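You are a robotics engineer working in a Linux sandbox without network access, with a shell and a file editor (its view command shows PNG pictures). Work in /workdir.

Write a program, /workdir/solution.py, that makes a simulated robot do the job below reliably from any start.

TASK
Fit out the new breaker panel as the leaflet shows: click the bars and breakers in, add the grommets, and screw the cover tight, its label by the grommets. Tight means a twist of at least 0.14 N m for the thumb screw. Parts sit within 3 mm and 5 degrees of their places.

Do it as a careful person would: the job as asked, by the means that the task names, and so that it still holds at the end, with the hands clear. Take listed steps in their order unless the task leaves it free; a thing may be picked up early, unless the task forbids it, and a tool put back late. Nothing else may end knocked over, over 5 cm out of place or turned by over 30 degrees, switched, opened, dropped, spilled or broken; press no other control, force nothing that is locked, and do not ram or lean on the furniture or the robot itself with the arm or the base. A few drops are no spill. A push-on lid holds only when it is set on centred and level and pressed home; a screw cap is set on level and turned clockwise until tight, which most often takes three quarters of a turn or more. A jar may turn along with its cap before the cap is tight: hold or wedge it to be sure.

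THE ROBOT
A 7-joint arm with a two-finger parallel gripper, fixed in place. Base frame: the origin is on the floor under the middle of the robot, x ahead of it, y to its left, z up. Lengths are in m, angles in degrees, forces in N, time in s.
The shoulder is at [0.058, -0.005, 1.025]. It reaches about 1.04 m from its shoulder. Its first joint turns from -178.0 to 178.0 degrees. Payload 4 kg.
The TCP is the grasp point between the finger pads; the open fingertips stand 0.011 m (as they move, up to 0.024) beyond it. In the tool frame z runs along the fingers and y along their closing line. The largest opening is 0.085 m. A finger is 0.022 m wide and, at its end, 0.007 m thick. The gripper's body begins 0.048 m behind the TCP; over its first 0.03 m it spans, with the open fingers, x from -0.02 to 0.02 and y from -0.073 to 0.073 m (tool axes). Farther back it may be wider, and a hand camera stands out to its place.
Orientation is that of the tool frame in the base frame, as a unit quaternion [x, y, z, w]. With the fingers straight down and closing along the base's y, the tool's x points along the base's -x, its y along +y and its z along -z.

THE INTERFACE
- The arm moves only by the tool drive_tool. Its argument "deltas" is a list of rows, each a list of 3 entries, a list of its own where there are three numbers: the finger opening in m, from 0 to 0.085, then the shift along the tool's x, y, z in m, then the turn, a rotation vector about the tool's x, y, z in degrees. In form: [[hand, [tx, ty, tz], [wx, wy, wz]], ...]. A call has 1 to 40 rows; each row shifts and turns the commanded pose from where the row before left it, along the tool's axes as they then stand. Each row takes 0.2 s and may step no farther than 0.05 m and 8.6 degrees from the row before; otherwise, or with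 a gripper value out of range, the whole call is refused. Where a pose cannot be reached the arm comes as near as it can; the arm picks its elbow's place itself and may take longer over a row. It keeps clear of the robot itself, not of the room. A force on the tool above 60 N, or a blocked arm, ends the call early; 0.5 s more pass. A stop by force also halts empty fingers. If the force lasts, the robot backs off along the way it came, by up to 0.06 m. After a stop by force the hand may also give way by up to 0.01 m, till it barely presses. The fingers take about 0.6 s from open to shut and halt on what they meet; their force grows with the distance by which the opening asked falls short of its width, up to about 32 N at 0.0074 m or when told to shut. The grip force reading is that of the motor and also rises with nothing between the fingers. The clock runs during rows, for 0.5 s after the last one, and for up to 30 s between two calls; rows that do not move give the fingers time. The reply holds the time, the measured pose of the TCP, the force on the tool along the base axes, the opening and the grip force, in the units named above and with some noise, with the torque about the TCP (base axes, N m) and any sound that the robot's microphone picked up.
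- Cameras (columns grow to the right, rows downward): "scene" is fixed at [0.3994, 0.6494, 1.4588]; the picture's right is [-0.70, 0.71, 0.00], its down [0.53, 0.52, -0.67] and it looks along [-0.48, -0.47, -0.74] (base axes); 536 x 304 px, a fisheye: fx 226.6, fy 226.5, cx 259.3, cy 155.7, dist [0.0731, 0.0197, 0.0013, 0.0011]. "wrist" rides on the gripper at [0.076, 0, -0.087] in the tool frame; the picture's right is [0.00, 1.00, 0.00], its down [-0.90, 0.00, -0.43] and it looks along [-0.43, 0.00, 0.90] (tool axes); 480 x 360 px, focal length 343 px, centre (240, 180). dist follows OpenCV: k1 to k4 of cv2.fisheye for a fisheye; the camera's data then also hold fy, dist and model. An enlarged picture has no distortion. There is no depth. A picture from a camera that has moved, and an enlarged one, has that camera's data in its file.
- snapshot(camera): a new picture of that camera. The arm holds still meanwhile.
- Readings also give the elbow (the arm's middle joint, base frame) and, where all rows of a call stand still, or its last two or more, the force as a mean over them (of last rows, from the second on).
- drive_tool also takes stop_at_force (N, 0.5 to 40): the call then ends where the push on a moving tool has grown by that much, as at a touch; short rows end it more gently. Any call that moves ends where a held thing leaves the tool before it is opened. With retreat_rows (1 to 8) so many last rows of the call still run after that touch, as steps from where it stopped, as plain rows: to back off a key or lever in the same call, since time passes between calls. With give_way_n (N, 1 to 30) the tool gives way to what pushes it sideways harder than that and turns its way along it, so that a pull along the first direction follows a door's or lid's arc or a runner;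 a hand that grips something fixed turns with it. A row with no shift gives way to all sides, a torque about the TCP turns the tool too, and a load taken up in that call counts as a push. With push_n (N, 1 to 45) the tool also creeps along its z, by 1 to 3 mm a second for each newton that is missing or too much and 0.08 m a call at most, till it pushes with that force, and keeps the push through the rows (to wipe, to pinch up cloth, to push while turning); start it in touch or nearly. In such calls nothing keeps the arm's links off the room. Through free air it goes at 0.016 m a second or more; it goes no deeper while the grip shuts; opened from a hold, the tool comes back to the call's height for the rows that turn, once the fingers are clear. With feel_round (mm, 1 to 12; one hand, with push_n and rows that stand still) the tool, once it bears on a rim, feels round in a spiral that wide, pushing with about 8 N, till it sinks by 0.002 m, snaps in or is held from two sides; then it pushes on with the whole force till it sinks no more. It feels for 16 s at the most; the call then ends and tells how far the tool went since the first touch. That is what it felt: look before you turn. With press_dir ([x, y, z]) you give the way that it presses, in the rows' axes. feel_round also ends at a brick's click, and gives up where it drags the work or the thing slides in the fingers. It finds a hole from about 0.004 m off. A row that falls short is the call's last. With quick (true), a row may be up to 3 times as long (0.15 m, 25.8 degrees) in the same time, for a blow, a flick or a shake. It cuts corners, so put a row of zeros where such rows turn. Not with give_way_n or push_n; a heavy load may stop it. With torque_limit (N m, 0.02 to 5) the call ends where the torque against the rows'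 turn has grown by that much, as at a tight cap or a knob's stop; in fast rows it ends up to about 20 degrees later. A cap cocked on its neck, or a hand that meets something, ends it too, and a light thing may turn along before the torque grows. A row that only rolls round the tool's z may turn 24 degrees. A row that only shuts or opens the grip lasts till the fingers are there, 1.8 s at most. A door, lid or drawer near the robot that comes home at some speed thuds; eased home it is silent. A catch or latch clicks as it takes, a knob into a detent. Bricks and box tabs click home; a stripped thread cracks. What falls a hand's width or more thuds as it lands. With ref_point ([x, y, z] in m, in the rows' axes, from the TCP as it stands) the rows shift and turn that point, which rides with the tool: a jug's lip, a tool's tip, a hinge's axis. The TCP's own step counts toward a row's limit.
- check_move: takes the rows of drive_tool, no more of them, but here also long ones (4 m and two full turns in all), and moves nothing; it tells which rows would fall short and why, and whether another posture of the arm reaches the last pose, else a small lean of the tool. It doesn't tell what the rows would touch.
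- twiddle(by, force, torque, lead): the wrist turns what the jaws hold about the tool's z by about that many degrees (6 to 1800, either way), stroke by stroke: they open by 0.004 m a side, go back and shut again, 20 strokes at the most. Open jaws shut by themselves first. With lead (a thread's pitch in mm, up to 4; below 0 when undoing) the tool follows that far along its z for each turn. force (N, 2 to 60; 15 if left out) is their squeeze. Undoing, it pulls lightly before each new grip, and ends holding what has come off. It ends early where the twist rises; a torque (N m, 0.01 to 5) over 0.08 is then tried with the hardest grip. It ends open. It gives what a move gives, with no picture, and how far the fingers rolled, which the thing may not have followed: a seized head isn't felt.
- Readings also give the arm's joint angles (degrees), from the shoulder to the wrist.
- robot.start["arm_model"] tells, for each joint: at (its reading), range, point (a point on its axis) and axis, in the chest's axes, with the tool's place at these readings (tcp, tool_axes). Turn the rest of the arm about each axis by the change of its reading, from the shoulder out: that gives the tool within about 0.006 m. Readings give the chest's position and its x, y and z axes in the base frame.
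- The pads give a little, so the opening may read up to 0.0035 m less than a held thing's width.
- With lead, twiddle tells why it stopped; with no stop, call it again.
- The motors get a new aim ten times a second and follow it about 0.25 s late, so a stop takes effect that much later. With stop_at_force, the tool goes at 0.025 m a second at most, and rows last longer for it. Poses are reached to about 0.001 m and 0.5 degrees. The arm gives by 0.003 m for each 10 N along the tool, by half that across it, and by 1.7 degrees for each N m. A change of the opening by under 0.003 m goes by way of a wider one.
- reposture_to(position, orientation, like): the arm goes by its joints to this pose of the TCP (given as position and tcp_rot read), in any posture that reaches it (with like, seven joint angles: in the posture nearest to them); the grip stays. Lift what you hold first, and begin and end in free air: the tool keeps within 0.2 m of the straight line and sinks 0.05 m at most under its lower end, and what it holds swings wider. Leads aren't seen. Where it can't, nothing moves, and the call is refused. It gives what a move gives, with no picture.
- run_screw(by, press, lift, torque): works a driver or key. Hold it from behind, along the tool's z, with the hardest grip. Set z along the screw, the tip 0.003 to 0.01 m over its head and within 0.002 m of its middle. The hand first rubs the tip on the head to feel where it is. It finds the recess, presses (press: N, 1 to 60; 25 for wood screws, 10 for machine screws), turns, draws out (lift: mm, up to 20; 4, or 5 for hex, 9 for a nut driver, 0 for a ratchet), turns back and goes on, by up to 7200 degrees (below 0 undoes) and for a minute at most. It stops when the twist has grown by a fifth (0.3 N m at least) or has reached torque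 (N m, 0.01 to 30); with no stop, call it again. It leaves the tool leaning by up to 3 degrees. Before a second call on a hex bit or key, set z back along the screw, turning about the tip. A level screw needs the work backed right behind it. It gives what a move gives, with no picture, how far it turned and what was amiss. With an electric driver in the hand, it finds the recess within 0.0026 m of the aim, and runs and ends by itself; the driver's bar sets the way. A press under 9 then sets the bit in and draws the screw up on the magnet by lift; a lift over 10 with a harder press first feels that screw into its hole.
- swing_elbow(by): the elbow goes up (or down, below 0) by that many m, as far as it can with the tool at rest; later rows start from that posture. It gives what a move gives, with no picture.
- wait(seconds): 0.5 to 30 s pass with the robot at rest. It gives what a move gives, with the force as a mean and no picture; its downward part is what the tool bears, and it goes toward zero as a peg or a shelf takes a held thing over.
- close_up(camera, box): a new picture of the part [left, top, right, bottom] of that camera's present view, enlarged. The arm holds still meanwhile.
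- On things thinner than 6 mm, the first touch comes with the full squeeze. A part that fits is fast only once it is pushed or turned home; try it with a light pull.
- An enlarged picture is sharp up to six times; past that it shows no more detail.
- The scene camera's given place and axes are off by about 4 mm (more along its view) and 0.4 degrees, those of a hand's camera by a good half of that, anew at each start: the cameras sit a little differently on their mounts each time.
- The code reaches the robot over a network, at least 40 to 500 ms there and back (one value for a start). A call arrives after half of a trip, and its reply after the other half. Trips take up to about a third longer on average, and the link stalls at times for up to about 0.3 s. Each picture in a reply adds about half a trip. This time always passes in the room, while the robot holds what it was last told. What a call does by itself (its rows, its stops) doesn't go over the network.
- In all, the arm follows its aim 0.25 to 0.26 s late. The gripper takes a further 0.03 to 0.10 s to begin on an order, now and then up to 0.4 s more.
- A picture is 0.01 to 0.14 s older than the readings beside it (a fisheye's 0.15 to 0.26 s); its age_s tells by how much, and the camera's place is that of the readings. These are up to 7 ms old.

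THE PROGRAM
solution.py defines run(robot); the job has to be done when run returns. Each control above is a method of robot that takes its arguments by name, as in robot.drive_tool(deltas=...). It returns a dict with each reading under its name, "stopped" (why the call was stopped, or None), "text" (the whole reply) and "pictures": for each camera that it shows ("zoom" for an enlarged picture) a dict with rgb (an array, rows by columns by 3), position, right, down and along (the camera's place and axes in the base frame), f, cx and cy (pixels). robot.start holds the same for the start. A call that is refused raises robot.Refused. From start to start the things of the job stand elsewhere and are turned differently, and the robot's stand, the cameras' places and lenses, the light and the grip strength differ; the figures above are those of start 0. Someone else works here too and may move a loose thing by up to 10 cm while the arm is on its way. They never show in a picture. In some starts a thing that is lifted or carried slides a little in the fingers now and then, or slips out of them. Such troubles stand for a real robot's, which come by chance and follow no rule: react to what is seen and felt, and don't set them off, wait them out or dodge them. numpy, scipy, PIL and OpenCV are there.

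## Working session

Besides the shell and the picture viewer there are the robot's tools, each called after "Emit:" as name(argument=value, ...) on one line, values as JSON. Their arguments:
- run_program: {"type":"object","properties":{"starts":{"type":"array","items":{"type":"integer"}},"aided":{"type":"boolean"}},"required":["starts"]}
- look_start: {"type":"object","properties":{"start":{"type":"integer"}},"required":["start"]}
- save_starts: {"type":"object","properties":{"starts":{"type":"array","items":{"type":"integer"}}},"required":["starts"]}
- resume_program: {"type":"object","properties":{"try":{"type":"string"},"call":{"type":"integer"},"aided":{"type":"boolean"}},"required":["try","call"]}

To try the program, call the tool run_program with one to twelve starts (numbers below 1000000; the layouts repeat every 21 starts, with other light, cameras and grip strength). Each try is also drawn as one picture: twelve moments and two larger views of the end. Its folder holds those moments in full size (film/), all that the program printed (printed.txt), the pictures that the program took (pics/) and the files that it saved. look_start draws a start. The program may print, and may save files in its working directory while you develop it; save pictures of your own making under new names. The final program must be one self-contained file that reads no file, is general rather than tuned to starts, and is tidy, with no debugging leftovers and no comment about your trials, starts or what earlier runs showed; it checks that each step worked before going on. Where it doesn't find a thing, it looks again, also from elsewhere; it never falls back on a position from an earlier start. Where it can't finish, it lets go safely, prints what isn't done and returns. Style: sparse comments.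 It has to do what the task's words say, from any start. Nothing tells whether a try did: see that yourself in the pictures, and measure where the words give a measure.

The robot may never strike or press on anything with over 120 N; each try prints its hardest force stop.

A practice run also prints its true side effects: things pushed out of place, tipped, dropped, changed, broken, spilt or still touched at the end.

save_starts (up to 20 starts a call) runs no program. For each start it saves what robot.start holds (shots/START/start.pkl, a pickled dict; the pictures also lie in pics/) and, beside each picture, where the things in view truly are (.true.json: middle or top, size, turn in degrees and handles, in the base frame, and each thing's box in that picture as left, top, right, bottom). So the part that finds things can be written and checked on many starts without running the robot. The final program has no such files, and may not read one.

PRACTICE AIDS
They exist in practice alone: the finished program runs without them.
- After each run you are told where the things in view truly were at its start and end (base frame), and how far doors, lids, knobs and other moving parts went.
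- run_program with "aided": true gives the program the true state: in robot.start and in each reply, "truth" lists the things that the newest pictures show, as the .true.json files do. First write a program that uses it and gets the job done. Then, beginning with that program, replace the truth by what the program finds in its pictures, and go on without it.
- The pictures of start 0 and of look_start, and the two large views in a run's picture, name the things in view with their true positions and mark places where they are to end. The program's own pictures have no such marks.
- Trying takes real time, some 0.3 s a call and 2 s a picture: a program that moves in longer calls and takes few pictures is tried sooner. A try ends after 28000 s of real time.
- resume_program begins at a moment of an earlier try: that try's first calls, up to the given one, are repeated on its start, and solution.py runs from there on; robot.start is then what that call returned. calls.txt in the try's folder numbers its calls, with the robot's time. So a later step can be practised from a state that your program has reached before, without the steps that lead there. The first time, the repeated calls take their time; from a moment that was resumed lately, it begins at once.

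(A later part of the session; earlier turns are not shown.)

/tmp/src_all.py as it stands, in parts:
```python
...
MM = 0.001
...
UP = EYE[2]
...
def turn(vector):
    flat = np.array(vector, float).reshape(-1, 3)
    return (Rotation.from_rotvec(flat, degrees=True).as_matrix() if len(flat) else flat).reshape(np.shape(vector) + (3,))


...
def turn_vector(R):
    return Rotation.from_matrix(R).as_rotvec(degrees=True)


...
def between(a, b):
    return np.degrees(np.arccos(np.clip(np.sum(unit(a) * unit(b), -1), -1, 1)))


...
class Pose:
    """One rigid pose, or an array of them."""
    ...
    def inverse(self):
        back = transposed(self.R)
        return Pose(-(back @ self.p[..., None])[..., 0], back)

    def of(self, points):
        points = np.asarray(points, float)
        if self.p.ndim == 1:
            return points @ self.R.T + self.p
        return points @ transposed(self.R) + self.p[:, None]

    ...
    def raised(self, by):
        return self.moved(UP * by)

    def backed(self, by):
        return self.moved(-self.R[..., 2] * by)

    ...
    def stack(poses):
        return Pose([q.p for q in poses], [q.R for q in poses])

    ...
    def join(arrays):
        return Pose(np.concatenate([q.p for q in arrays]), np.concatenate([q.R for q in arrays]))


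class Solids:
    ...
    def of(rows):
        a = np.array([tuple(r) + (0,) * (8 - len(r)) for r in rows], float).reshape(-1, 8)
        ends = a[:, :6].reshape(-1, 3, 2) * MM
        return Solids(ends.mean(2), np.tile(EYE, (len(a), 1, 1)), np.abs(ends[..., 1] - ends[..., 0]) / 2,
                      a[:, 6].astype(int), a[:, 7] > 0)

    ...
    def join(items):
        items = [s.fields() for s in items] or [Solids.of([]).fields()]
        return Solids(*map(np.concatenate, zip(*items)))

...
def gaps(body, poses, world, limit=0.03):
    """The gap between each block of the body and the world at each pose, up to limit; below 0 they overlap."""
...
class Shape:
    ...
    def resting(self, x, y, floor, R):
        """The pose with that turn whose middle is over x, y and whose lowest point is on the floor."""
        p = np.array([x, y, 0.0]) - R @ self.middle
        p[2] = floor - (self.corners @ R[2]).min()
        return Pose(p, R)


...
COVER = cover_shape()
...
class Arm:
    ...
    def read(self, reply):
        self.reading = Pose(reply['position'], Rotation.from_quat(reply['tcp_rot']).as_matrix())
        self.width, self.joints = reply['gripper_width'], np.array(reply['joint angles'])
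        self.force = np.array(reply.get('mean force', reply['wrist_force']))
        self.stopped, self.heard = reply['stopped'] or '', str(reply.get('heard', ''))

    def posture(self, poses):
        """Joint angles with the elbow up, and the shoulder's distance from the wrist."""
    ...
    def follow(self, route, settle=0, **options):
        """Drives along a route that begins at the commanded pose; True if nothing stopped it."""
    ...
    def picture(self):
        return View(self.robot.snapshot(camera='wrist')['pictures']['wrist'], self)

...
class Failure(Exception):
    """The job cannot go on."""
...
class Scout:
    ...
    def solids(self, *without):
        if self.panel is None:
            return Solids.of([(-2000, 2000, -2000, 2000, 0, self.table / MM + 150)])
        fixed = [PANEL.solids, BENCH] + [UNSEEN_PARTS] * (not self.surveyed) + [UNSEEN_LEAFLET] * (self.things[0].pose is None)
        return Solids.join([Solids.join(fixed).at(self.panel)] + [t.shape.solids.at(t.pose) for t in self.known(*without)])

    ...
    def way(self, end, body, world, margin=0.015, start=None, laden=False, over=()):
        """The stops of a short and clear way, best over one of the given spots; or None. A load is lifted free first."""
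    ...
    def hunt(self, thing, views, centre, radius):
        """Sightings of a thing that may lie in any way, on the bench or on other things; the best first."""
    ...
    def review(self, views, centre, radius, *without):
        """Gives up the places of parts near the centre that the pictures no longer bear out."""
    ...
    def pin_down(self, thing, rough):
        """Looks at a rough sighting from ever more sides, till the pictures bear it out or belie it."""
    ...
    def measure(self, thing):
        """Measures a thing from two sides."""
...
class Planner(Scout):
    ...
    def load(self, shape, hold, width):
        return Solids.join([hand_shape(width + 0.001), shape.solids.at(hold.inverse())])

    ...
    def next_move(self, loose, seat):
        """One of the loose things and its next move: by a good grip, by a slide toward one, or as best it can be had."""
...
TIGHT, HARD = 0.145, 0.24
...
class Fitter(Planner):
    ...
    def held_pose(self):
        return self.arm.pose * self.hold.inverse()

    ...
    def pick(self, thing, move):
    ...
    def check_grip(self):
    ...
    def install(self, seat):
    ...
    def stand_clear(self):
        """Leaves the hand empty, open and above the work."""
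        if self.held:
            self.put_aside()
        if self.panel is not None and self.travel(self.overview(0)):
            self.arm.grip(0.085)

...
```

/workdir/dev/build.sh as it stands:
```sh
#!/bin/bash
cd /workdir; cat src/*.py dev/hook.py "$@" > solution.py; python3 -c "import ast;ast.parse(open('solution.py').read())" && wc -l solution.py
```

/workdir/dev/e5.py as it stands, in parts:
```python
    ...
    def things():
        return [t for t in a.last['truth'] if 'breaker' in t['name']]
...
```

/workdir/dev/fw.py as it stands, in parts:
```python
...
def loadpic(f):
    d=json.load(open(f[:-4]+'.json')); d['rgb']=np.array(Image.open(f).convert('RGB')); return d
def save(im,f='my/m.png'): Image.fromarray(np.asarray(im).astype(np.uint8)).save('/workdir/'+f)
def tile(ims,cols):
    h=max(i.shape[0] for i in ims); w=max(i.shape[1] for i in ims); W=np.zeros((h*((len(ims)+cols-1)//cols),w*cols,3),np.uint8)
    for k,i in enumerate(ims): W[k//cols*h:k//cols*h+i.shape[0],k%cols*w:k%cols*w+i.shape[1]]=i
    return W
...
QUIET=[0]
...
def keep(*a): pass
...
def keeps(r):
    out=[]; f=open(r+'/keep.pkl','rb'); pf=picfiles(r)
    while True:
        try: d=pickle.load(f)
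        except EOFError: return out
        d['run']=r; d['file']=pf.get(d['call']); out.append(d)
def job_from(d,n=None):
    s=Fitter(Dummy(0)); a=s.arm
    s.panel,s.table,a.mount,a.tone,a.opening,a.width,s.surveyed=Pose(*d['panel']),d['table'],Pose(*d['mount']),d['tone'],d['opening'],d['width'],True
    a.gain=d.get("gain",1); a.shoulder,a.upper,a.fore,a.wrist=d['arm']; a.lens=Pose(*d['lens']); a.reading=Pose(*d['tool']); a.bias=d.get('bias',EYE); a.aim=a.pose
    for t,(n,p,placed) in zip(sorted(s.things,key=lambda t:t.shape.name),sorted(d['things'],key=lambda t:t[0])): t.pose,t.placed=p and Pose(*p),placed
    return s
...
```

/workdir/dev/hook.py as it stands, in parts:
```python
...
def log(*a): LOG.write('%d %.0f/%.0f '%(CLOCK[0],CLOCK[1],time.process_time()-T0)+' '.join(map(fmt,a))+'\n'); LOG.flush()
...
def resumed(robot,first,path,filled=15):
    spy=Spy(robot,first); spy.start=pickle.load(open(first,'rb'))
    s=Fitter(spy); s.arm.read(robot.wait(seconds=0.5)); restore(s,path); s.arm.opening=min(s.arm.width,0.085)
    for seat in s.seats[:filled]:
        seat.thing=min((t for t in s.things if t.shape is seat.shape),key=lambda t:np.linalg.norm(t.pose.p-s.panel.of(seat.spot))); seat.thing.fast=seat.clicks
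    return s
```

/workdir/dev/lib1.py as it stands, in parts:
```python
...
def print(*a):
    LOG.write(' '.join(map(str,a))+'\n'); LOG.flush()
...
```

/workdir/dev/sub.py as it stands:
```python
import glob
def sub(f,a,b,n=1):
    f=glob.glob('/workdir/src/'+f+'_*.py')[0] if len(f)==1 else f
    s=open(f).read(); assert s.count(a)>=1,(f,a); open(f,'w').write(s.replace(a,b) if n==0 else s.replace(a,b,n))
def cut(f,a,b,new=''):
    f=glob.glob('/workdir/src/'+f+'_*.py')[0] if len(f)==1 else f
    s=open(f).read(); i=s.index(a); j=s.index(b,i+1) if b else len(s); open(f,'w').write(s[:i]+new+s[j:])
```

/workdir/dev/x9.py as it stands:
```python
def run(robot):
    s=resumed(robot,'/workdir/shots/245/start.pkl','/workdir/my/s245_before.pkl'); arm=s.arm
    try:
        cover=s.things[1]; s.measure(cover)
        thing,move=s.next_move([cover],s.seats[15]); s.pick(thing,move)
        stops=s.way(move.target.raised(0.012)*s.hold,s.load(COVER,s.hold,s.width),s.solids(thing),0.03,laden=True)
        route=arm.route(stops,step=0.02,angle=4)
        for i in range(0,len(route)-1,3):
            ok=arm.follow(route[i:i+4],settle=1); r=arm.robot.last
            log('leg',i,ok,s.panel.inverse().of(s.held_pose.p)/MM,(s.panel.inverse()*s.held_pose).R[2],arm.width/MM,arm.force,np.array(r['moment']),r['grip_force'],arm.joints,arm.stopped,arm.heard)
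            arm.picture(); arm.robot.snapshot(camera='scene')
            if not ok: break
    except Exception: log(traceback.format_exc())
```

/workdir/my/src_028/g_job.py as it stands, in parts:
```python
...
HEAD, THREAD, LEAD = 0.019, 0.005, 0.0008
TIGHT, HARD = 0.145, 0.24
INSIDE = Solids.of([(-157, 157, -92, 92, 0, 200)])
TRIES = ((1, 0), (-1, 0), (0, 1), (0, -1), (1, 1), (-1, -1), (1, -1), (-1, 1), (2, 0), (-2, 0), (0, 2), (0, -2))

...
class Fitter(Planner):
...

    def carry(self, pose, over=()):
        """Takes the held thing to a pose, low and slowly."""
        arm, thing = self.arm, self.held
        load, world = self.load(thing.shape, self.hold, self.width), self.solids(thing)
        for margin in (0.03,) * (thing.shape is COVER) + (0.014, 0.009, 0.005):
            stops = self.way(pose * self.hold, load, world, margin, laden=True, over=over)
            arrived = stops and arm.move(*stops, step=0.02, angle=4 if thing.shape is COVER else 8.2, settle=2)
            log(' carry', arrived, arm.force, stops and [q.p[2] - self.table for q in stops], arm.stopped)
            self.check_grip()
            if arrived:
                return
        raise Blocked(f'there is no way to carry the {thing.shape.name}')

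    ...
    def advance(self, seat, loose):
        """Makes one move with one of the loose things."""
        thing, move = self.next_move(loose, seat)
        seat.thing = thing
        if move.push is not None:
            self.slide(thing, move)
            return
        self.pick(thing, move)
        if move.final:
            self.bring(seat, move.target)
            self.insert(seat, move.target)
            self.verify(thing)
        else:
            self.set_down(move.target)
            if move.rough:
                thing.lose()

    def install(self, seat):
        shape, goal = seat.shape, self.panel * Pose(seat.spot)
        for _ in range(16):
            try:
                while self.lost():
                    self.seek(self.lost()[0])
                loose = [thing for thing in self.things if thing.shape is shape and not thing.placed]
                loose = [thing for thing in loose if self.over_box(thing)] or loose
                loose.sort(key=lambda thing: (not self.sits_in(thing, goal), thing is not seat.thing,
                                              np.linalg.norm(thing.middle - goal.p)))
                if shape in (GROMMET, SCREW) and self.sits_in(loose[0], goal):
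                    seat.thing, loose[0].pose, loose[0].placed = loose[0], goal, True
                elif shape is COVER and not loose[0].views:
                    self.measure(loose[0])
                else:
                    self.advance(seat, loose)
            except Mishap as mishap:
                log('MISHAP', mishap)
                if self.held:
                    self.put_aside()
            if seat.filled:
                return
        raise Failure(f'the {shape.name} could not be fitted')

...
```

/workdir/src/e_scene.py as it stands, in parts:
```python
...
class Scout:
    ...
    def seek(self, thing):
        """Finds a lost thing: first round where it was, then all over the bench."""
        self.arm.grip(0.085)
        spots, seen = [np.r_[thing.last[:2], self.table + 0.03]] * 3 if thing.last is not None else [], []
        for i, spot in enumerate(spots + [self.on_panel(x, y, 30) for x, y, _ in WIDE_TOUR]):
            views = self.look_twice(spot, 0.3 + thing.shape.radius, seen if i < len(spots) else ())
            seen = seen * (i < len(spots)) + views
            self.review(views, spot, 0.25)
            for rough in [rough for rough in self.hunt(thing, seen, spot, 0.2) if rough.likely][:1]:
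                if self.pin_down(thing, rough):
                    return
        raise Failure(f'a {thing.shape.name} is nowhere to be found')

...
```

```bash
cd /workdir && python3 - <<'EOF'
exec(open('/workdir/dev/fw.py').read())
r='runs/031_start245/'
ims=[cv2.resize(loadpic(r+'pics/613_wrist.png')['rgb'],(800,600)), cv2.resize(np.array(Image.open(r+'pics/614_scene.png').convert('RGB'))[60:260,270:536],(800,600),interpolation=cv2.INTER_CUBIC)]
save(tile(ims,2))
d=keeps('/workdir/'+r)[-1]; s=job_from(d); arm=s.arm; cover=s.things[1]
QUIET[0]=1
thing,move=s.next_move([cover],s.seats[15]); tool=thing.pose*move.hold
for margin in (0.03,0.014):
    stops=s.way(move.target.raised(0.012)*move.hold,s.load(COVER,move.hold,move.width),s.solids(thing),margin,tool,laden=True)
    route=arm.route(stops,tool,step=0.02,angle=4); q,span=arm.posture(route); P=s.panel.inverse()*route*move.hold.inverse()
    print(margin,arm.upper+arm.fore,len(route))
    for i in range(0,len(route),1 if margin>0.02 else 4):
        if i<8 or i%4==0: print(i,P.p[i]/MM,P.R[i,2],round(P[i].yaw),q[i].round(),span[i].round(3))
EOF
```

```text
0.03 0.7352880057740365 49
0 [336.14 -40.49   9.26] [-0.    0.09  1.  ] 5 [  0.  87.   0.  16.  47.  40. -70.] 0.728
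1 [336.14 -40.49  28.88] [-0.    0.09  1.  ] 5 [  0.  85.   0.  18.  46.  40. -69.] 0.727
2 [336.14 -40.49  48.51] [-0.    0.09  1.  ] 5 [  0.  83.   0.  18.  45.  41. -67.] 0.726
3 [336.14 -40.49  68.14] [-0.    0.09  1.  ] 5 [  0.  82.   0.  18.  44.  42. -66.] 0.726
4 [336.14 -40.49  87.76] [-0.    0.09  1.  ] 5 [  0.  80.   0.  18.  43.  44. -64.] 0.727
5 [336.14 -40.49 107.39] [-0.    0.09  1.  ] 5 [  0.  79.   0.  17.  41.  45. -62.] 0.727
6 [322.54 -40.27 109.86] [-0.    0.09  1.  ] 5 [  1.  76.   0.  24.  44.  43. -67.] 0.72
7 [308.94 -40.04 112.34] [-0.    0.09  1.  ] 4 [  2.  74.   0.  29.  47.  42. -71.] 0.713
8 [295.34 -39.81 114.82] [-0.    0.09  1.  ] 4 [  3.  72.   0.  33.  50.  42. -75.] 0.706
12 [213.69 -38.38 115.72] [-0.01  0.08  1.  ] 2 [  9.  64.   0.  51.  60.  43. -92.] 0.666
16 [132.   -36.87 116.67] [-0.01  0.07  1.  ] -1 [  15.   59.    0.   61.   65.   48. -104.] 0.635
20 [ 50.25 -35.28 117.66] [-0.01  0.06  1.  ] -3 [  23.   56.    0.   68.   65.   54. -112.] 0.613
24 [-31.53 -33.61 118.68] [-0.01  0.05  1.  ] -5 [  30.   55.    0.   71.   62.   60. -118.] 0.602
28 [-113.35  -31.85  119.75] [-0.01  0.04  1.  ] -7 [  38.   55.    0.   71.   58.   68. -122.] 0.601
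32 [-195.21  -30.01  120.84] [-0.01  0.03  1.  ] -9 [  45.   56.    0.   68.   54.   76. -124.] 0.611
36 [-277.11  -28.07  121.98] [-0.01  0.02  1.  ] -12 [  52.   58.    0.   63.   49.   84. -126.] 0.631
40 [-348.79  -26.3   112.23] [-0.    0.01  1.  ] -14 [  58.   63.    0.   55.   45.   92. -128.] 0.654
44 [-389.76  -25.26   70.89] [-0.  0.  1.] -15 [  61.   69.    0.   49.   43.   94. -131.] 0.67
48 [-400.   -25.    18.6] [0. 0. 1.] -15 [  62.   74.    0.   47.   42.   93. -133.] 0.676
0.014 0.7352880057740365 47
0 [336.14 -40.49   9.26] [-0.    0.09  1.  ] 5 [  0.  87.   0.  16.  47.  40. -70.] 0.728
4 [336.14 -40.49  76.56] [-0.    0.09  1.  ] 5 [  0.  81.   0.  18.  43.  43. -65.] 0.726
8 [295.34 -39.81 100.82] [-0.    0.09  1.  ] 4 [  3.  73.   0.  34.  51.  41. -76.] 0.705
12 [213.69 -38.38 101.72] [-0.01  0.08  1.  ] 2 [  9.  65.   0.  51.  62.  42. -94.] 0.665
16 [132.   -36.87 102.67] [-0.01  0.07  1.  ] -1 [  15.   60.    0.   62.   66.   47. -106.] 0.634
20 [ 50.25 -35.28 103.66] [-0.01  0.06  1.  ] -3 [  23.   58.    0.   68.   66.   53. -114.] 0.612
24 [-31.53 -33.61 104.68] [-0.01  0.05  1.  ] -5 [  30.   56.    0.   71.   63.   60. -119.] 0.601
28 [-113.35  -31.85  105.75] [-0.01  0.04  1.  ] -7 [  38.   56.    0.   72.   59.   67. -123.] 0.6
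32 [-195.21  -30.01  106.84] [-0.01  0.03  1.  ] -9 [  45.   57.    0.   69.   54.   75. -126.] 0.61
36 [-277.11  -28.07  107.85] [-0.01  0.02  1.  ] -12 [  52.   60.    0.   63.   49.   83. -127.] 0.629
40 [-343.67  -26.43   92.91] [-0.    0.01  1.  ] -14 [  58.   64.    0.   56.   45.   90. -129.] 0.651
44 [-389.76  -25.26   41.07] [-0.  0.  1.] -15 [  61.   71.    0.   49.   43.   92. -132.] 0.67
```

View /workdir/my/m.png

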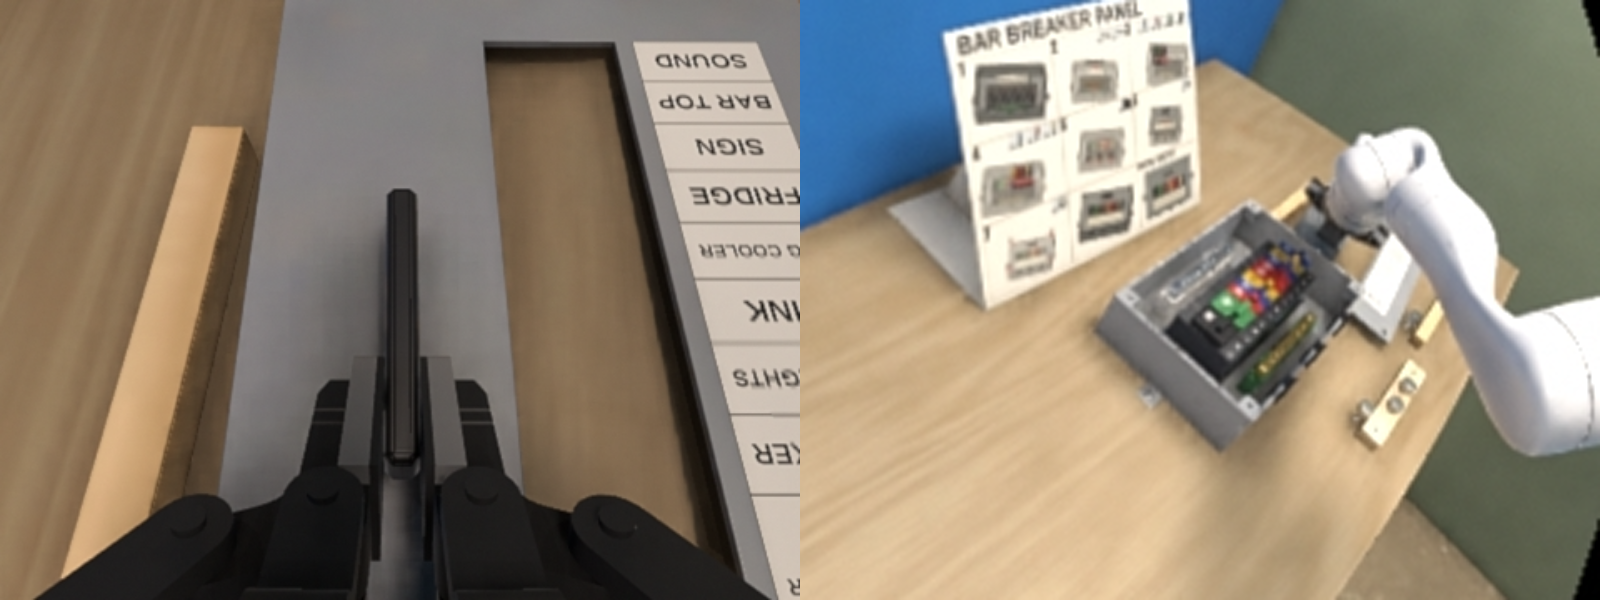

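```bash
cd /workdir && python3 - <<'EOF'
s=open('dev/x9.py').read()
s=s.replace("for i in range(0,len(route)-1,3):\n            ok=arm.follow(route[i:i+4],settle=1)","cuts=[0,13,16,19,22,26,32,len(route)-1]\n        for i,j in zip(cuts,cuts[1:]):\n            ok=arm.follow(route[i:j+1])")
open('dev/x9.py','w').write(s)
EOF
dev/build.sh dev/x9.py
```

```text
2278 solution.py
```

Emit:
resume_program(try="028_start245", call=548)

```text
start 245: the program ran to its end; ended at 937 s after 22 calls; force stops 0; side effects: none; picture: runs/032_start245/film.png
truly, at the start (base frame, m): cable grommet middle [0.67, 0.013, 0.752], turned -36.0 degrees; cable grommet middle [0.695, -0.037, 0.752], turned -31.0 degrees; cable grommet middle [0.801, -0.181, 0.752], turned -47.0 degrees; panel cover middle [1.017, -0.172, 0.765], turned -51.0 degrees; neutral bar middle [0.581, -0.092, 0.748], turned 134.0 degrees; ground bar middle [0.582, -0.008, 0.748], turned -28.0 degrees; main breaker middle [0.503, 0.119, 0.775], turned 137.0 degrees; double breaker middle [0.398, 0.159, 0.775], turned 7.0 degrees; breaker middle [0.623, 0.25, 0.775], turned -137.0 degrees; breaker middle [0.582, 0.162, 0.775], turned -113.0 degrees; breaker middle [0.341, 0.256, 0.775], turned -38.0 degrees; breaker middle [0.471, 0.262, 0.775], turned -51.0 degrees; breaker middle [0.507, 0.414, 0.775], turned -67.0 degrees; breaker middle [0.629, 0.392, 0.775], turned -74.0 degrees; breaker middle [0.691, 0.293, 0.775], turned 78.0 degrees; breaker middle [0.519, 0.23, 0.775], turned -31.0 degrees
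truly, at the end (base frame, m): cable grommet middle [0.648, 0.054, 0.794], turned -45.0 degrees; cable grommet middle [0.705, -0.003, 0.794], turned -45.0 degrees; cable grommet middle [0.761, -0.059, 0.794], turned -45.0 degrees; panel cover middle [0.844, -0.067, 0.901], turned 156.0 degrees; neutral bar middle [0.817, 0.11, 0.78], turned 135.0 degrees; ground bar middle [0.725, 0.018, 0.78], turned -45.0 degrees; main breaker middle [0.704, 0.131, 0.789], turned -45.0 degrees; double breaker middle [0.73, 0.104, 0.789], turned -45.0 degrees; breaker middle [0.751, 0.084, 0.789], turned -45.0 degrees; breaker middle [0.764, 0.071, 0.789], turned -45.0 degrees; breaker middle [0.831, 0.004, 0.789], turned -45.0 degrees; breaker middle [0.791, 0.044, 0.789], turned -45.0 degrees; breaker middle [0.804, 0.03, 0.789], turned -45.0 degrees; breaker middle [0.845, -0.01, 0.789], turned -45.0 degrees; breaker middle [0.777, 0.057, 0.789], turned -45.0 degrees; breaker middle [0.818, 0.017, 0.789], turned -45.0 degrees
```

```bash
cd /workdir; r=$(ls -d runs/* | tail -1); echo $r; cat $r/log.txt | cut -c1-250; ls $r/pics | grep png | tr '\n' ' '
```

```text
runs/032_start245
552 920/0  measure cover 0.945 0.984 0.799 [-0.017 -0.339 -0.029] [0.057 0.004 -0.012]
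552 920/1 move cover [-400.0 -25.0 6.6] cost 8.25 w 0.008 hold [-35.1 52.0 30.8] [0.793 0.000 -0.609] lean 52.7 52.5
554 923/1  inspect cover 0.85 0.991 0.76 [1.1 -0.5 0.0] 0.00319
554 923/2  twins 1.39 1.39
560 930/2  grip 8 [0.208 0.090 0.057] [-0.060 -0.090 0.270]
561 934/2 leg 0 True [195.8 -34.5 122.2] [0.013 0.061 0.998] 8.7 [2.7 -0.1 2.9] [-0.620 0.200 0.210] 32.5 [25.3 66.0 40.0 54.5 12.3 33.0 -70.8]  
564 935/2 leg 13 True [145.6 -36.7 120.2] [0.007 0.064 0.998] 8 [22.0 -9.2 -1.9] [-0.110 -0.010 0.250] 32.8 [32.1 64.5 43.4 61.0 12.3 33.6 -76.1]  
567 937/2 leg 16 False [101.2 -28.7 116.9] [-0.007 0.068 0.998] 0 [-1.000 0.800 0.500] [-0.010 -0.040 -0.020] 27.2 [37.2 63.4 44.6 65.1 12.2 34.1 -78.8] stopped in row 3: the held thing left the tool; the commanded pose is now the measured one 
600_wrist.png 603_wrist.png 605_wrist.png 607_wrist.png 615_wrist.png 616_scene.png 618_wrist.png 619_scene.png 621_wrist.png 622_scene.png 
```

```bash
cd /workdir && python3 - <<'EOF'
exec(open('/workdir/dev/fw.py').read())
r='runs/032_start245/'
ims=[cv2.resize(loadpic(r+f'pics/{n}_wrist.png')['rgb'],(600,450)) for n in (615,618,621)]+[cv2.resize(np.array(Image.open(r+f'pics/{n+1}_scene.png').convert('RGB'))[50:230,296:536],(600,450),interpolation=cv2.INTER_CUBIC) for n in (615,618,621)]
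save(tile(ims,3))
EOF
```

```text
(no output)
```

View /workdir/my/m.png

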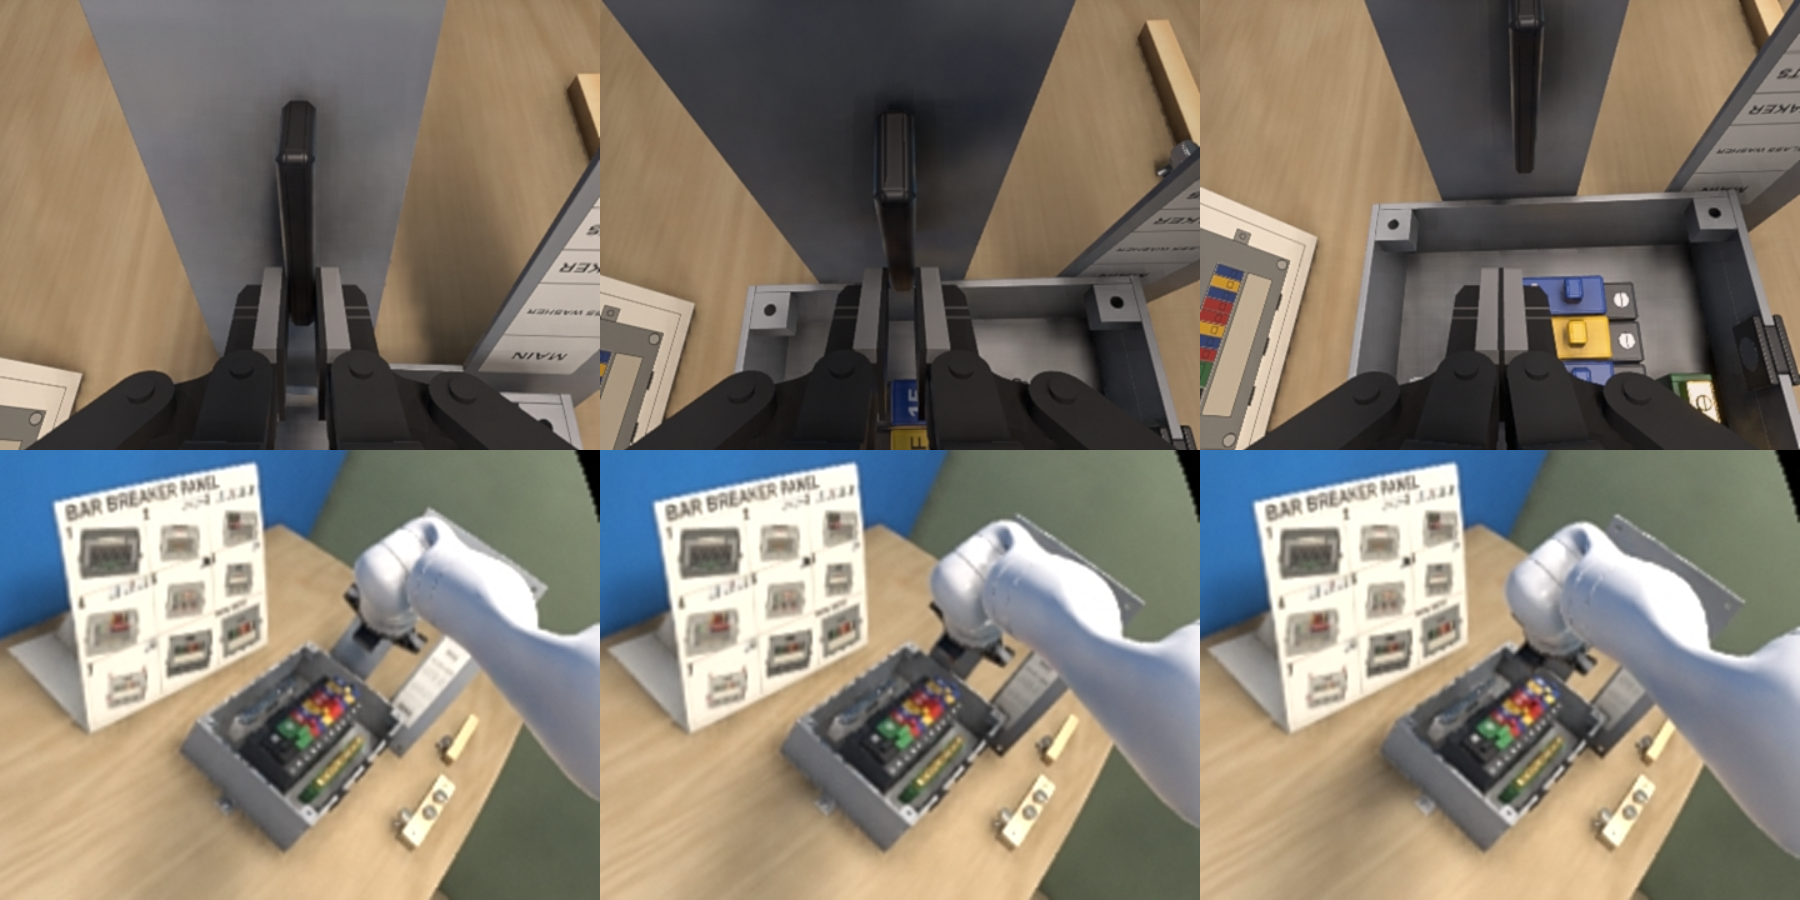

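```bash
cd /workdir && cat > dev/x9.py <<'EOF'
def run(robot):
    s=resumed(robot,'/workdir/shots/245/start.pkl','/workdir/my/s245_before.pkl'); arm=s.arm
    try:
        cover=s.things[1]; s.measure(cover)
        thing,move=s.next_move([cover],s.seats[15]); s.pick(thing,move)
        log('joints',arm.joints,arm.posture(arm.pose)[0],arm.posture(arm.pose)[1]*1000,(arm.upper+arm.fore)*1000)
        route=arm.route([arm.aim.raised(0.1)],step=0.02); steps=route[:-1].inverse()*route[1:]
        log(robot.check_move(deltas=[[arm.opening,a.tolist(),b.tolist()] for a,b in zip(steps.p,turn_vector(steps.R))])['text'])
        first=arm.aim
        for z in (0.005,0.01,0.02,0.03,0.045,0.06,0.08,0.1):
            ok=arm.move(first.raised(z),step=0.005,settle=1); r=arm.robot.last
            log('lift',z,ok,s.panel.inverse().of(s.held_pose.p)/MM,(s.panel.inverse()*s.held_pose).R[2],arm.width/MM,arm.force,np.array(r['moment']),arm.joints,arm.stopped,arm.heard)
        arm.picture(); arm.robot.snapshot(camera='scene')
    except Exception: log(traceback.format_exc())
EOF
dev/build.sh dev/x9.py
```

```text
2278 solution.py
```

Emit:
resume_program(try="028_start245", call=548)

```text
start 245: the program ran to its end; ended at 952 s after 22 calls; force stops 0; side effects: sub cover is still touched; picture: runs/033_start245/film.png
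truly, at the start (base frame, m): cable grommet middle [0.67, 0.013, 0.752], turned -36.0 degrees; cable grommet middle [0.695, -0.037, 0.752], turned -31.0 degrees; cable grommet middle [0.801, -0.181, 0.752], turned -47.0 degrees; panel cover middle [1.017, -0.172, 0.765], turned -51.0 degrees; neutral bar middle [0.581, -0.092, 0.748], turned 134.0 degrees; ground bar middle [0.582, -0.008, 0.748], turned -28.0 degrees; main breaker middle [0.503, 0.119, 0.775], turned 137.0 degrees; double breaker middle [0.398, 0.159, 0.775], turned 7.0 degrees; breaker middle [0.623, 0.25, 0.775], turned -137.0 degrees; breaker middle [0.582, 0.162, 0.775], turned -113.0 degrees; breaker middle [0.341, 0.256, 0.775], turned -38.0 degrees; breaker middle [0.471, 0.262, 0.775], turned -51.0 degrees; breaker middle [0.507, 0.414, 0.775], turned -67.0 degrees; breaker middle [0.629, 0.392, 0.775], turned -74.0 degrees; breaker middle [0.691, 0.293, 0.775], turned 78.0 degrees; breaker middle [0.519, 0.23, 0.775], turned -31.0 degrees
truly, at the end (base frame, m): cable grommet middle [0.648, 0.054, 0.794], turned -45.0 degrees; cable grommet middle [0.705, -0.003, 0.794], turned -45.0 degrees; cable grommet middle [0.761, -0.059, 0.794], turned -45.0 degrees; panel cover middle [0.959, -0.21, 0.768], turned -40.0 degrees; neutral bar middle [0.817, 0.11, 0.78], turned 135.0 degrees; ground bar middle [0.725, 0.018, 0.78], turned -45.0 degrees; main breaker middle [0.704, 0.131, 0.789], turned -45.0 degrees; double breaker middle [0.73, 0.104, 0.789], turned -45.0 degrees; breaker middle [0.751, 0.084, 0.789], turned -45.0 degrees; breaker middle [0.764, 0.071, 0.789], turned -45.0 degrees; breaker middle [0.831, 0.004, 0.789], turned -45.0 degrees; breaker middle [0.791, 0.044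, 0.789], turned -45.0 degrees; breaker middle [0.804, 0.03, 0.789], turned -45.0 degrees; breaker middle [0.845, -0.01, 0.789], turned -45.0 degrees; breaker middle [0.777, 0.057, 0.789], turned -45.0 degrees; breaker middle [0.818, 0.017, 0.789], turned -45.0 degrees
```

```bash
cd /workdir; r=$(ls -d runs/* | tail -1); echo $r; cat $r/log.txt | cut -c1-450; ls $r/pics | grep png | tr '\n' ' '; python3 -c "
import pickle; d=pickle.load(open('shots/245/start.pkl','rb')); print(d['arm_model']['range'])"
```

```text
runs/033_start245
552 920/0  measure cover 0.941 0.985 0.796 [-0.033 -0.231 0.068] [0.059 -0.004 -0.002]
552 920/1 move cover [-400.0 -25.0 6.6] cost 8.25 w 0.008 hold [-35.1 52.0 30.8] [0.793 0.000 -0.609] lean 52.7 52.5
554 923/1  inspect cover 0.9 0.984 0.799 [0.147 0.020 0.000] 0.0254
554 923/2  twins 1.42 1.42
558 928/2  grip 7.6 [-0.135 0.821 -0.202] [0.010 -0.220 0.130]
558 928/2 joints [4.7 86.7 33.9 19.0 6.8 36.5 -61.5] [0.0 87.1 0.0 16.4 46.5 39.8 -69.5] 728 735
558 928/2 every row is in reach
559 930/2 lift 0.005 True [334.5 -40.6 10.4] [-0.005 0.092 0.996] 7.6 [-0.1 -0.1 -3.7] [0.100 -0.020 -0.010] [4.9 86.2 33.5 19.9 6.7 36.3 -61.0]  
560 931/2 lift 0.01 False [334.5 -42.3 10.2] [-0.007 0.086 0.996] 7.6 [-0.1 -0.4 -4.0] [0.090 -0.050 0.020] [4.8 86.2 33.4 19.9 6.7 36.6 -60.6] fell short 
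561 933/2 lift 0.02 False [332.4 -43.9 10.9] [-0.018 0.083 0.996] 7.6 [-0.4 0.6 -2.9] [0.030 0.010 0.040] [4.8 85.6 32.7 20.4 6.5 36.9 -59.5] stopped in row 5: the arm was blocked; the commanded pose is now the measured one 
562 936/2 lift 0.03 False [330.8 -46.7 11.3] [-0.026 0.074 0.997] 7.6 [-0.8 0.0 -3.1] [0.070 -0.050 0.020] [4.6 85.8 32.6 19.5 6.5 38.4 -59.3] stopped in row 7: the arm was blocked; the commanded pose is now the measured one 
563 938/2 lift 0.045 False [327.7 -47.8 11.8] [-0.040 0.067 0.997] 7.6 [0.5 0.4 -2.8] [0.040 -0.010 0.020] [4.6 85.3 31.9 19.7 6.4 39.1 -58.2] stopped in row 10: the arm was blocked; the commanded pose is now the measured one 
564 942/2 lift 0.06 False [326.7 -50.7 12.0] [-0.052 0.055 0.997] 7.6 [0.2 -0.4 -2.8] [-0.030 -0.080 -0.010] [4.2 85.5 31.4 18.6 6.4 40.6 -57.3] stopped in row 13: the arm was blocked; the commanded pose is now the measured one 
565 947/2 lift 0.08 False [325.1 -58.3 12.7] [-0.056 0.038 0.998] 7.6 [0.3 -0.4 -3.7] [0.310 0.020 0.010] [4.3 85.3 31.4 18.8 6.8 41.7 -57.2] stopped in row 17: the arm was blocked; the commanded pose is now the measured one 
566 952/2 lift 0.1 False [325.3 -58.7 16.9] [-0.070 0.029 0.997] 7.6 [1.9 0.0 -4.4] [0.240 -0.010 -0.040] [3.8 84.8 30.3 18.5 6.7 42.5 -55.2] stopped in row 21: the arm was blocked; the commanded pose is now the measured one 
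600_wrist.png 603_wrist.png 605_wrist.png 607_wrist.png 621_wrist.png 622_scene.png [[-175.0, 175.0], [-126.0, 126.0], [-175.0, 175.0], [2.0, 145.0], [-175.0, 175.0], [-117.0, 117.0], [-175.0, 175.0]]
```

```bash
cd /workdir && grep -H "was blocked" runs/01[89]*/log.txt runs/02[5-7]*/log.txt | cut -c1-200 | head -20; cat > dev/t95.py <<'EOF'
exec(open('/workdir/dev/fw.py').read())
rows=[]
for r in sorted(glob.glob('/workdir/runs/01[89]*')+glob.glob('/workdir/runs/02[5-7]*')+['/workdir/runs/033_start245']):
    L=open(r+'/log.txt').read().split('\n'); f=open(r+'/keep.pkl','rb'); ks=[]
    while True:
        try: ks.append(pickle.load(f))
        except EOFError: break
    for i,l in enumerate(L):
        if 'move cover' in l:
            call=int(l.split()[0]); d=next((k for k in ks if k['call']>call and k['kind']=='inspect' and k['shape']=='cover'),None)
            nxt=[m for m in L[i+1:i+22] if ' carry ' in m or 'in hand' in m or 'MISHAP' in m][:2]
            if d is None or not nxt or 'carry' not in nxt[0]: continue
            p,z=[np.array(x.split(']')[0].split(),float) for x in l[l.index('hold'):].split('[')[1:3]]
            P=Pose(*d['pose']); sh,up,fo,wr=d['arm']; tcp=P.of(p*MM); w=tcp-P.R@z*wr
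            rad=lambda q: np.hypot(*(q-sh)[:2])
            span=np.linalg.norm(w-sh); lift=between(w-sh,UP)-np.degrees(np.arccos(np.clip((up*up+span**2-fo*fo)/(2*up*span),-1,1)))
            rows.append((rad(w),r[-12:],int(r.split('start')[1])%21,'span %.3f elbow %.3f tcp %.3f com %.3f'%(span,up*np.sin(np.radians(lift)),rad(tcp),rad(P.p)),' '.join(nxt[0].split()[3:7]),nxt[0].split(']')[-1][:45],nxt[1].split('[')[1][:16] if len(nxt)>1 and '[' in nxt[1] else ''))
for r in sorted(rows)[::-1][:30]: print('%.3f'%r[0],*r[1:])
EOF
python3 dev/t95.py
```

```text
0.725 025_start203 14 span 0.727 elbow 0.420 tcp 0.935 com 0.951 None [0.090 0.180 0.250]  None  0.090 0.180 0.25
0.724 /018_start43 1 span 0.727 elbow 0.420 tcp 0.891 com 0.886 True [0.3 -0.2 -3.3]   -0.5 0.0 -8.7] 
0.724 025_start203 14 span 0.727 elbow 0.420 tcp 0.946 com 0.960 False [0.2 0.6 -1.5]  stopped in row 24: the held thing left the t 
0.723 026_start224 14 span 0.725 elbow 0.420 tcp 0.936 com 0.942 False [-0.100 0.300 0.100]  stopped in row 19: the held thing left the t 
0.721 025_start211 1 span 0.725 elbow 0.420 tcp 0.894 com 0.888 True [0.2 -0.0 -3.3]   0.5 -0.2 -9.3] 
0.718 025_start204 15 span 0.718 elbow 0.416 tcp 0.822 com 0.874 True [0.0 0.1 -4.4]   0.018 -0.210 -0.
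0.717 026_start217 7 span 0.724 elbow 0.421 tcp 0.951 com 0.955 False [-0.2 0.2 -4.1]  fell short 0.0 0.0 -4.1] 
0.717 026_start219 9 span 0.722 elbow 0.420 tcp 0.869 com 0.856 True [-0.2 -0.3 -4.6]   0.3 -0.1 -1.4] 
0.716 027_start225 15 span 0.716 elbow 0.415 tcp 0.819 com 0.870 True [-0.0 -0.0 -4.3]   -0.318 -0.189 -0
0.716 027_start232 1 span 0.717 elbow 0.416 tcp 0.888 com 0.893 True [0.2 -0.0 -4.2]   -0.238 -0.208 -0
0.711 026_start213 3 span 0.711 elbow 0.413 tcp 0.866 com 0.916 True [0.1 0.1 -4.4]   -0.192 -0.146 -0
0.711 027_start234 3 span 0.711 elbow 0.413 tcp 0.865 com 0.915 True [0.1 -0.1 -4.6]   -0.175 -0.122 -0
0.709 027_start229 19 span 0.710 elbow 0.414 tcp 0.919 com 0.931 True [0.1 0.4 -4.4]   -0.264 -0.212 0.
0.708 027_start222 12 span 0.708 elbow 0.412 tcp 0.888 com 0.874 True [0.1 0.1 -4.4]   -0.541 0.192 -0.
0.708 /018_start21 0 span 0.708 elbow 0.413 tcp 0.924 com 0.950 False [0.500 1.000 0.800]  stopped in row 13: the held thing left the t 
0.708 026_start214 4 span 0.709 elbow 0.403 tcp 0.786 com 0.820 True [0.0 -0.1 -4.5]   0.6 0.0 -1.4] 
0.707 026_start216 6 span 0.709 elbow 0.402 tcp 0.779 com 0.823 True [0.0 0.4 -4.2]   0.273 -0.105 -0.
0.707 026_start223 13 span 0.710 elbow 0.417 tcp 0.842 com 0.893 False [-0.2 -0.1 -4.3]  fell short 0.4 -0.1 -4.3] 
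0.706 025_start208 19 span 0.707 elbow 0.413 tcp 0.918 com 0.930 True [-0.2 -0.0 -4.3]   -0.909 -0.148 -0
0.706 019_start124 19 span 0.707 elbow 0.413 tcp 0.918 com 0.931 True [-0.1 0.1 -4.8]   -1.5 -0.3 -0.9] 
0.706 025_start202 13 span 0.710 elbow 0.417 tcp 0.843 com 0.894 True [-0.1 0.0 -4.2]   1.0 -0.0 -6.0] 
0.706 025_start201 12 span 0.707 elbow 0.412 tcp 0.887 com 0.874 True [-0.5 -0.3 -4.4]   0.003 -0.293 -0.
0.706 /018_start49 7 span 0.713 elbow 0.420 tcp 0.939 com 0.954 True [-0.1 0.0 -4.3]   0.092 0.041 -0.5
0.706 /018_start34 13 span 0.710 elbow 0.417 tcp 0.842 com 0.893 True [0.0 0.4 -4.6]   0.648 -0.303 -0.
0.706 019_start109 4 span 0.707 elbow 0.402 tcp 0.784 com 0.818 True [0.1 -0.2 -4.3]   -0.471 0.033 -0.
0.706 027_start235 4 span 0.707 elbow 0.402 tcp 0.784 com 0.818 True [0.1 -0.1 -4.7]   0.297 -0.089 -0.
0.705 /018_start33 12 span 0.705 elbow 0.410 tcp 0.889 com 0.847 False [-0.1 -1.4 2.5]  stopped in row 17: the held thing left the t 
0.705 019_start122 17 span 0.706 elbow 0.401 tcp 0.779 com 0.823 True [-0.1 -0.0 -4.5]   -0.014 0.121 -0.
0.705 027_start230 20 span 0.705 elbow 0.403 tcp 0.806 com 0.850 True [0.2 -0.1 -4.4]   -0.404 0.052 -0.
0.704 027_start227 17 span 0.706 elbow 0.401 tcp 0.779 com 0.822 True [-0.0 -0.0 -4.3]   0.387 -0.053 0.2
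```

```bash
cd /workdir/dev && python3 - <<'EOF'
from sub import *
sub('g','''    def carry(self, pose, over=()):
        """Takes the held thing to a pose, low and slowly."""
''','''    def tip_in(self):
        """Far out, the arm is too weak to lift the cover; tipping it over an edge brings the hand nearer."""
        arm, pose = self.arm, self.held_pose
        load, world = self.load(COVER, self.hold, self.width), self.solids(self.held)
        spot = *pose.of(COVER.middle)[:2], pose.of(COVER.corners)[:, 2].min()
        tilts = np.array(list(itertools.product(range(-24, 25, 4), range(-12, 13, 4), [0])))
        tools = Pose.stack([COVER.resting(*spot, R) for R in pose.R @ turn(tilts)]) * self.hold
        reach = np.linalg.norm((tools.backed(arm.wrist / 2).p - arm.shoulder)[:, :2], axis=1)
        order = np.argsort(3 * np.maximum(reach - LIFTING_REACH, 0) / MM + np.linalg.norm(tilts, axis=1))
        for i in itertools.takewhile(lambda i: tilts[i].any(), order):
            gap = gaps(load, arm.route([tools[i]], step=0.005, angle=2).raised(0.005), world).min(1)
            if gap.min() > min(gap[0] - 0.0005, 0.002):
                arm.move(tools[i], step=0.005, angle=2, stop_at_force=12, settle=1)
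                log(' tipped', tilts[i], reach[len(reach) // 2], reach[i], (arm.pose.p - tools.p[i]) / MM, arm.force, arm.stopped)
                break
        self.check_grip()

    def carry(self, pose, over=()):
        """Takes the held thing to a pose, low and slowly; the heavy cover goes leg by leg, so that it cuts no corner."""
''')
sub('g','''            arrived = stops and arm.move(*stops, step=0.02, angle=4 if thing.shape is COVER else 8.2, settle=2)
''','''            if thing.shape is COVER:
                arrived = stops and all(arm.move(stop, step=0.015, angle=4, settle=2) for stop in stops)
            else:
                arrived = stops and arm.move(*stops, step=0.02, settle=2)
''')
sub('g','''        self.pick(thing, move)
        if move.final:''','''        self.pick(thing, move)
        if thing.shape is COVER:
            self.tip_in()
        if move.final:''')
sub('g','''TIGHT, HARD = 0.145, 0.24
''','''TIGHT, HARD = 0.145, 0.24
LIFTING_REACH = 0.805
''')
sub('g','''                    self.measure(loose[0])
''','''                    self.measure(loose[0])
                elif shape is COVER and loose[0].pose.R[2, 2] < -0.5:
                    raise Failure('the cover lies on its face')
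''')
sub('e','''        """Finds a lost thing: first round where it was, then all over the bench."""
''','''        """Finds a lost thing: first round where it was, then all over the bench. A lost cover may hide other things."""
''')
sub('e','''            self.review(views, spot, 0.25)
            for rough in [rough for rough in self.hunt(thing, seen, spot, 0.2) if rough.likely][:1]:
                if self.pin_down(thing, rough):
                    return
''','''            if thing.shape is not COVER:
                self.review(views, spot, 0.25)
            for rough in [rough for rough in self.hunt(thing, seen, spot, 0.2) if rough.likely][:1]:
                if self.pin_down(thing, rough):
                    if thing.shape is COVER:
                        self.review(views, spot, 0.25, thing)
                    return
''')
EOF
cd /workdir; cat > dev/x9.py <<'EOF'
def run(robot):
    s=resumed(robot,'/workdir/shots/245/start.pkl','/workdir/my/s245_before.pkl'); arm=s.arm
    try:
        s.install(s.seats[15]); log('FILLED'); s.stand_clear()
    except Exception: log(traceback.format_exc())
EOF
dev/build.sh dev/x9.py
```

```text
2297 solution.py
```

Emit:
resume_program(try="028_start245", call=548)

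```text
start 245: the program ran to its end; ended at 1013 s after 62 calls; force stops 0; side effects: none; picture: runs/034_start245/film.png
truly, at the start (base frame, m): cable grommet middle [0.67, 0.013, 0.752], turned -36.0 degrees; cable grommet middle [0.695, -0.037, 0.752], turned -31.0 degrees; cable grommet middle [0.801, -0.181, 0.752], turned -47.0 degrees; panel cover middle [1.017, -0.172, 0.765], turned -51.0 degrees; neutral bar middle [0.581, -0.092, 0.748], turned 134.0 degrees; ground bar middle [0.582, -0.008, 0.748], turned -28.0 degrees; main breaker middle [0.503, 0.119, 0.775], turned 137.0 degrees; double breaker middle [0.398, 0.159, 0.775], turned 7.0 degrees; breaker middle [0.623, 0.25, 0.775], turned -137.0 degrees; breaker middle [0.582, 0.162, 0.775], turned -113.0 degrees; breaker middle [0.341, 0.256, 0.775], turned -38.0 degrees; breaker middle [0.471, 0.262, 0.775], turned -51.0 degrees; breaker middle [0.507, 0.414, 0.775], turned -67.0 degrees; breaker middle [0.629, 0.392, 0.775], turned -74.0 degrees; breaker middle [0.691, 0.293, 0.775], turned 78.0 degrees; breaker middle [0.519, 0.23, 0.775], turned -31.0 degrees
truly, at the end (base frame, m): cable grommet middle [0.648, 0.054, 0.794], turned -45.0 degrees; cable grommet middle [0.705, -0.003, 0.794], turned -45.0 degrees; cable grommet middle [0.761, -0.059, 0.794], turned -45.0 degrees; panel cover middle [0.77, 0.063, 0.818], turned -45.0 degrees; main breaker middle [0.704, 0.131, 0.789], turned -45.0 degrees; double breaker middle [0.73, 0.104, 0.789], turned -45.0 degrees; breaker middle [0.751, 0.084, 0.789], turned -45.0 degrees; breaker middle [0.764, 0.071, 0.789], turned -45.0 degrees; breaker middle [0.831, 0.004, 0.789], turned -45.0 degrees; breaker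 middle [0.791, 0.044, 0.789], turned -45.0 degrees; breaker middle [0.804, 0.03, 0.789], turned -45.0 degrees; breaker middle [0.845, -0.01, 0.789], turned -45.0 degrees; breaker middle [0.777, 0.057, 0.789], turned -45.0 degrees; breaker middle [0.818, 0.017, 0.789], turned -45.0 degrees; thumb screw middle [0.665, -0.085, 0.754], turned 117.0 degrees; thumb screw middle [0.677, -0.132, 0.757], turned -45.0 degrees
```

```bash
cd /workdir; r=$(ls -d runs/* | tail -1); echo $r; cat $r/log.txt | cut -c1-220
```

```text
runs/034_start245
552 920/0  measure cover 0.941 0.985 0.796 [-0.033 -0.231 0.068] [0.059 -0.004 -0.002]
552 920/1 move cover [-400.0 -25.0 6.6] cost 8.25 w 0.008 hold [-35.1 52.0 30.8] [0.793 0.000 -0.609] lean 52.7 52.5
554 923/1  inspect cover 0.906 0.979 0.799 [0.076 0.179 0.000] 0.0212
554 923/2  twins 1.41 1.41
560 931/2  grip 8 [0.349 0.224 -0.549] [-0.150 -0.130 -0.420]
561 935/2  tipped [12.0 -8.0 0.0] 0.829 0.805 [-0.2 2.0 -0.2] [0.9 -0.2 -4.3] 
568 954/2  carry True [-0.3 0.3 -3.4] [0.181 0.181 0.172 0.146 0.129 0.0714 0.0492] 
570 955/2  in hand cover 0.296 0.575 [-0.3 -0.1 -8.6] [0.4 -1.6 -0.0]
574 960/2  lower [0.4 -0.6 -6.2] [0.8 1.0 -2.1]  stopped in row 5: the force on the tool changed by
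581 968/3  measure cover 0.932 0.977 0.73 [-0.477 -0.466 0.808] [-0.086 -0.032 -0.306]
581 968/3 move cover final cost 1.04 w 0.008 hold [-7.4 52.0 32.0] [0.383 0.000 -0.924] lean 22.6 22.5
583 974/3  inspect cover 0.948 0.96 0.765 [0.209 -0.140 0.000] -0.0179
583 974/3  twins 1.16 1.16
588 980/3  grip 8.1 [0.176 -0.012 -0.043] [-0.050 -0.270 -0.050]
596 995/3  carry True [0.1 -0.1 -4.6] [0.0721 0.139 0.157 0.157 0.157 0.156 0.155 0.12] 
598 996/3  in hand cover 0.916 0.949 [-0.090 -0.132 -0.399] [-0.243 -0.029 -0.020]
600 999/3  lower [0.317 0.176 0.360] [-0.6 0.8 -2.3]  stopped in row 6: the force on the tool changed by
607 1009/4  measure cover 0.927 0.477 0.752 [0.073 -0.998 0.673] [-0.251 -0.063 0.211]
607 1009/4  holes [0.4 -1.5 0.9 -0.2 -0.5 0.5 0.4 -0.5 1.2 -0.2 -1.5 0.2]
607 1009/4 FILLED
```

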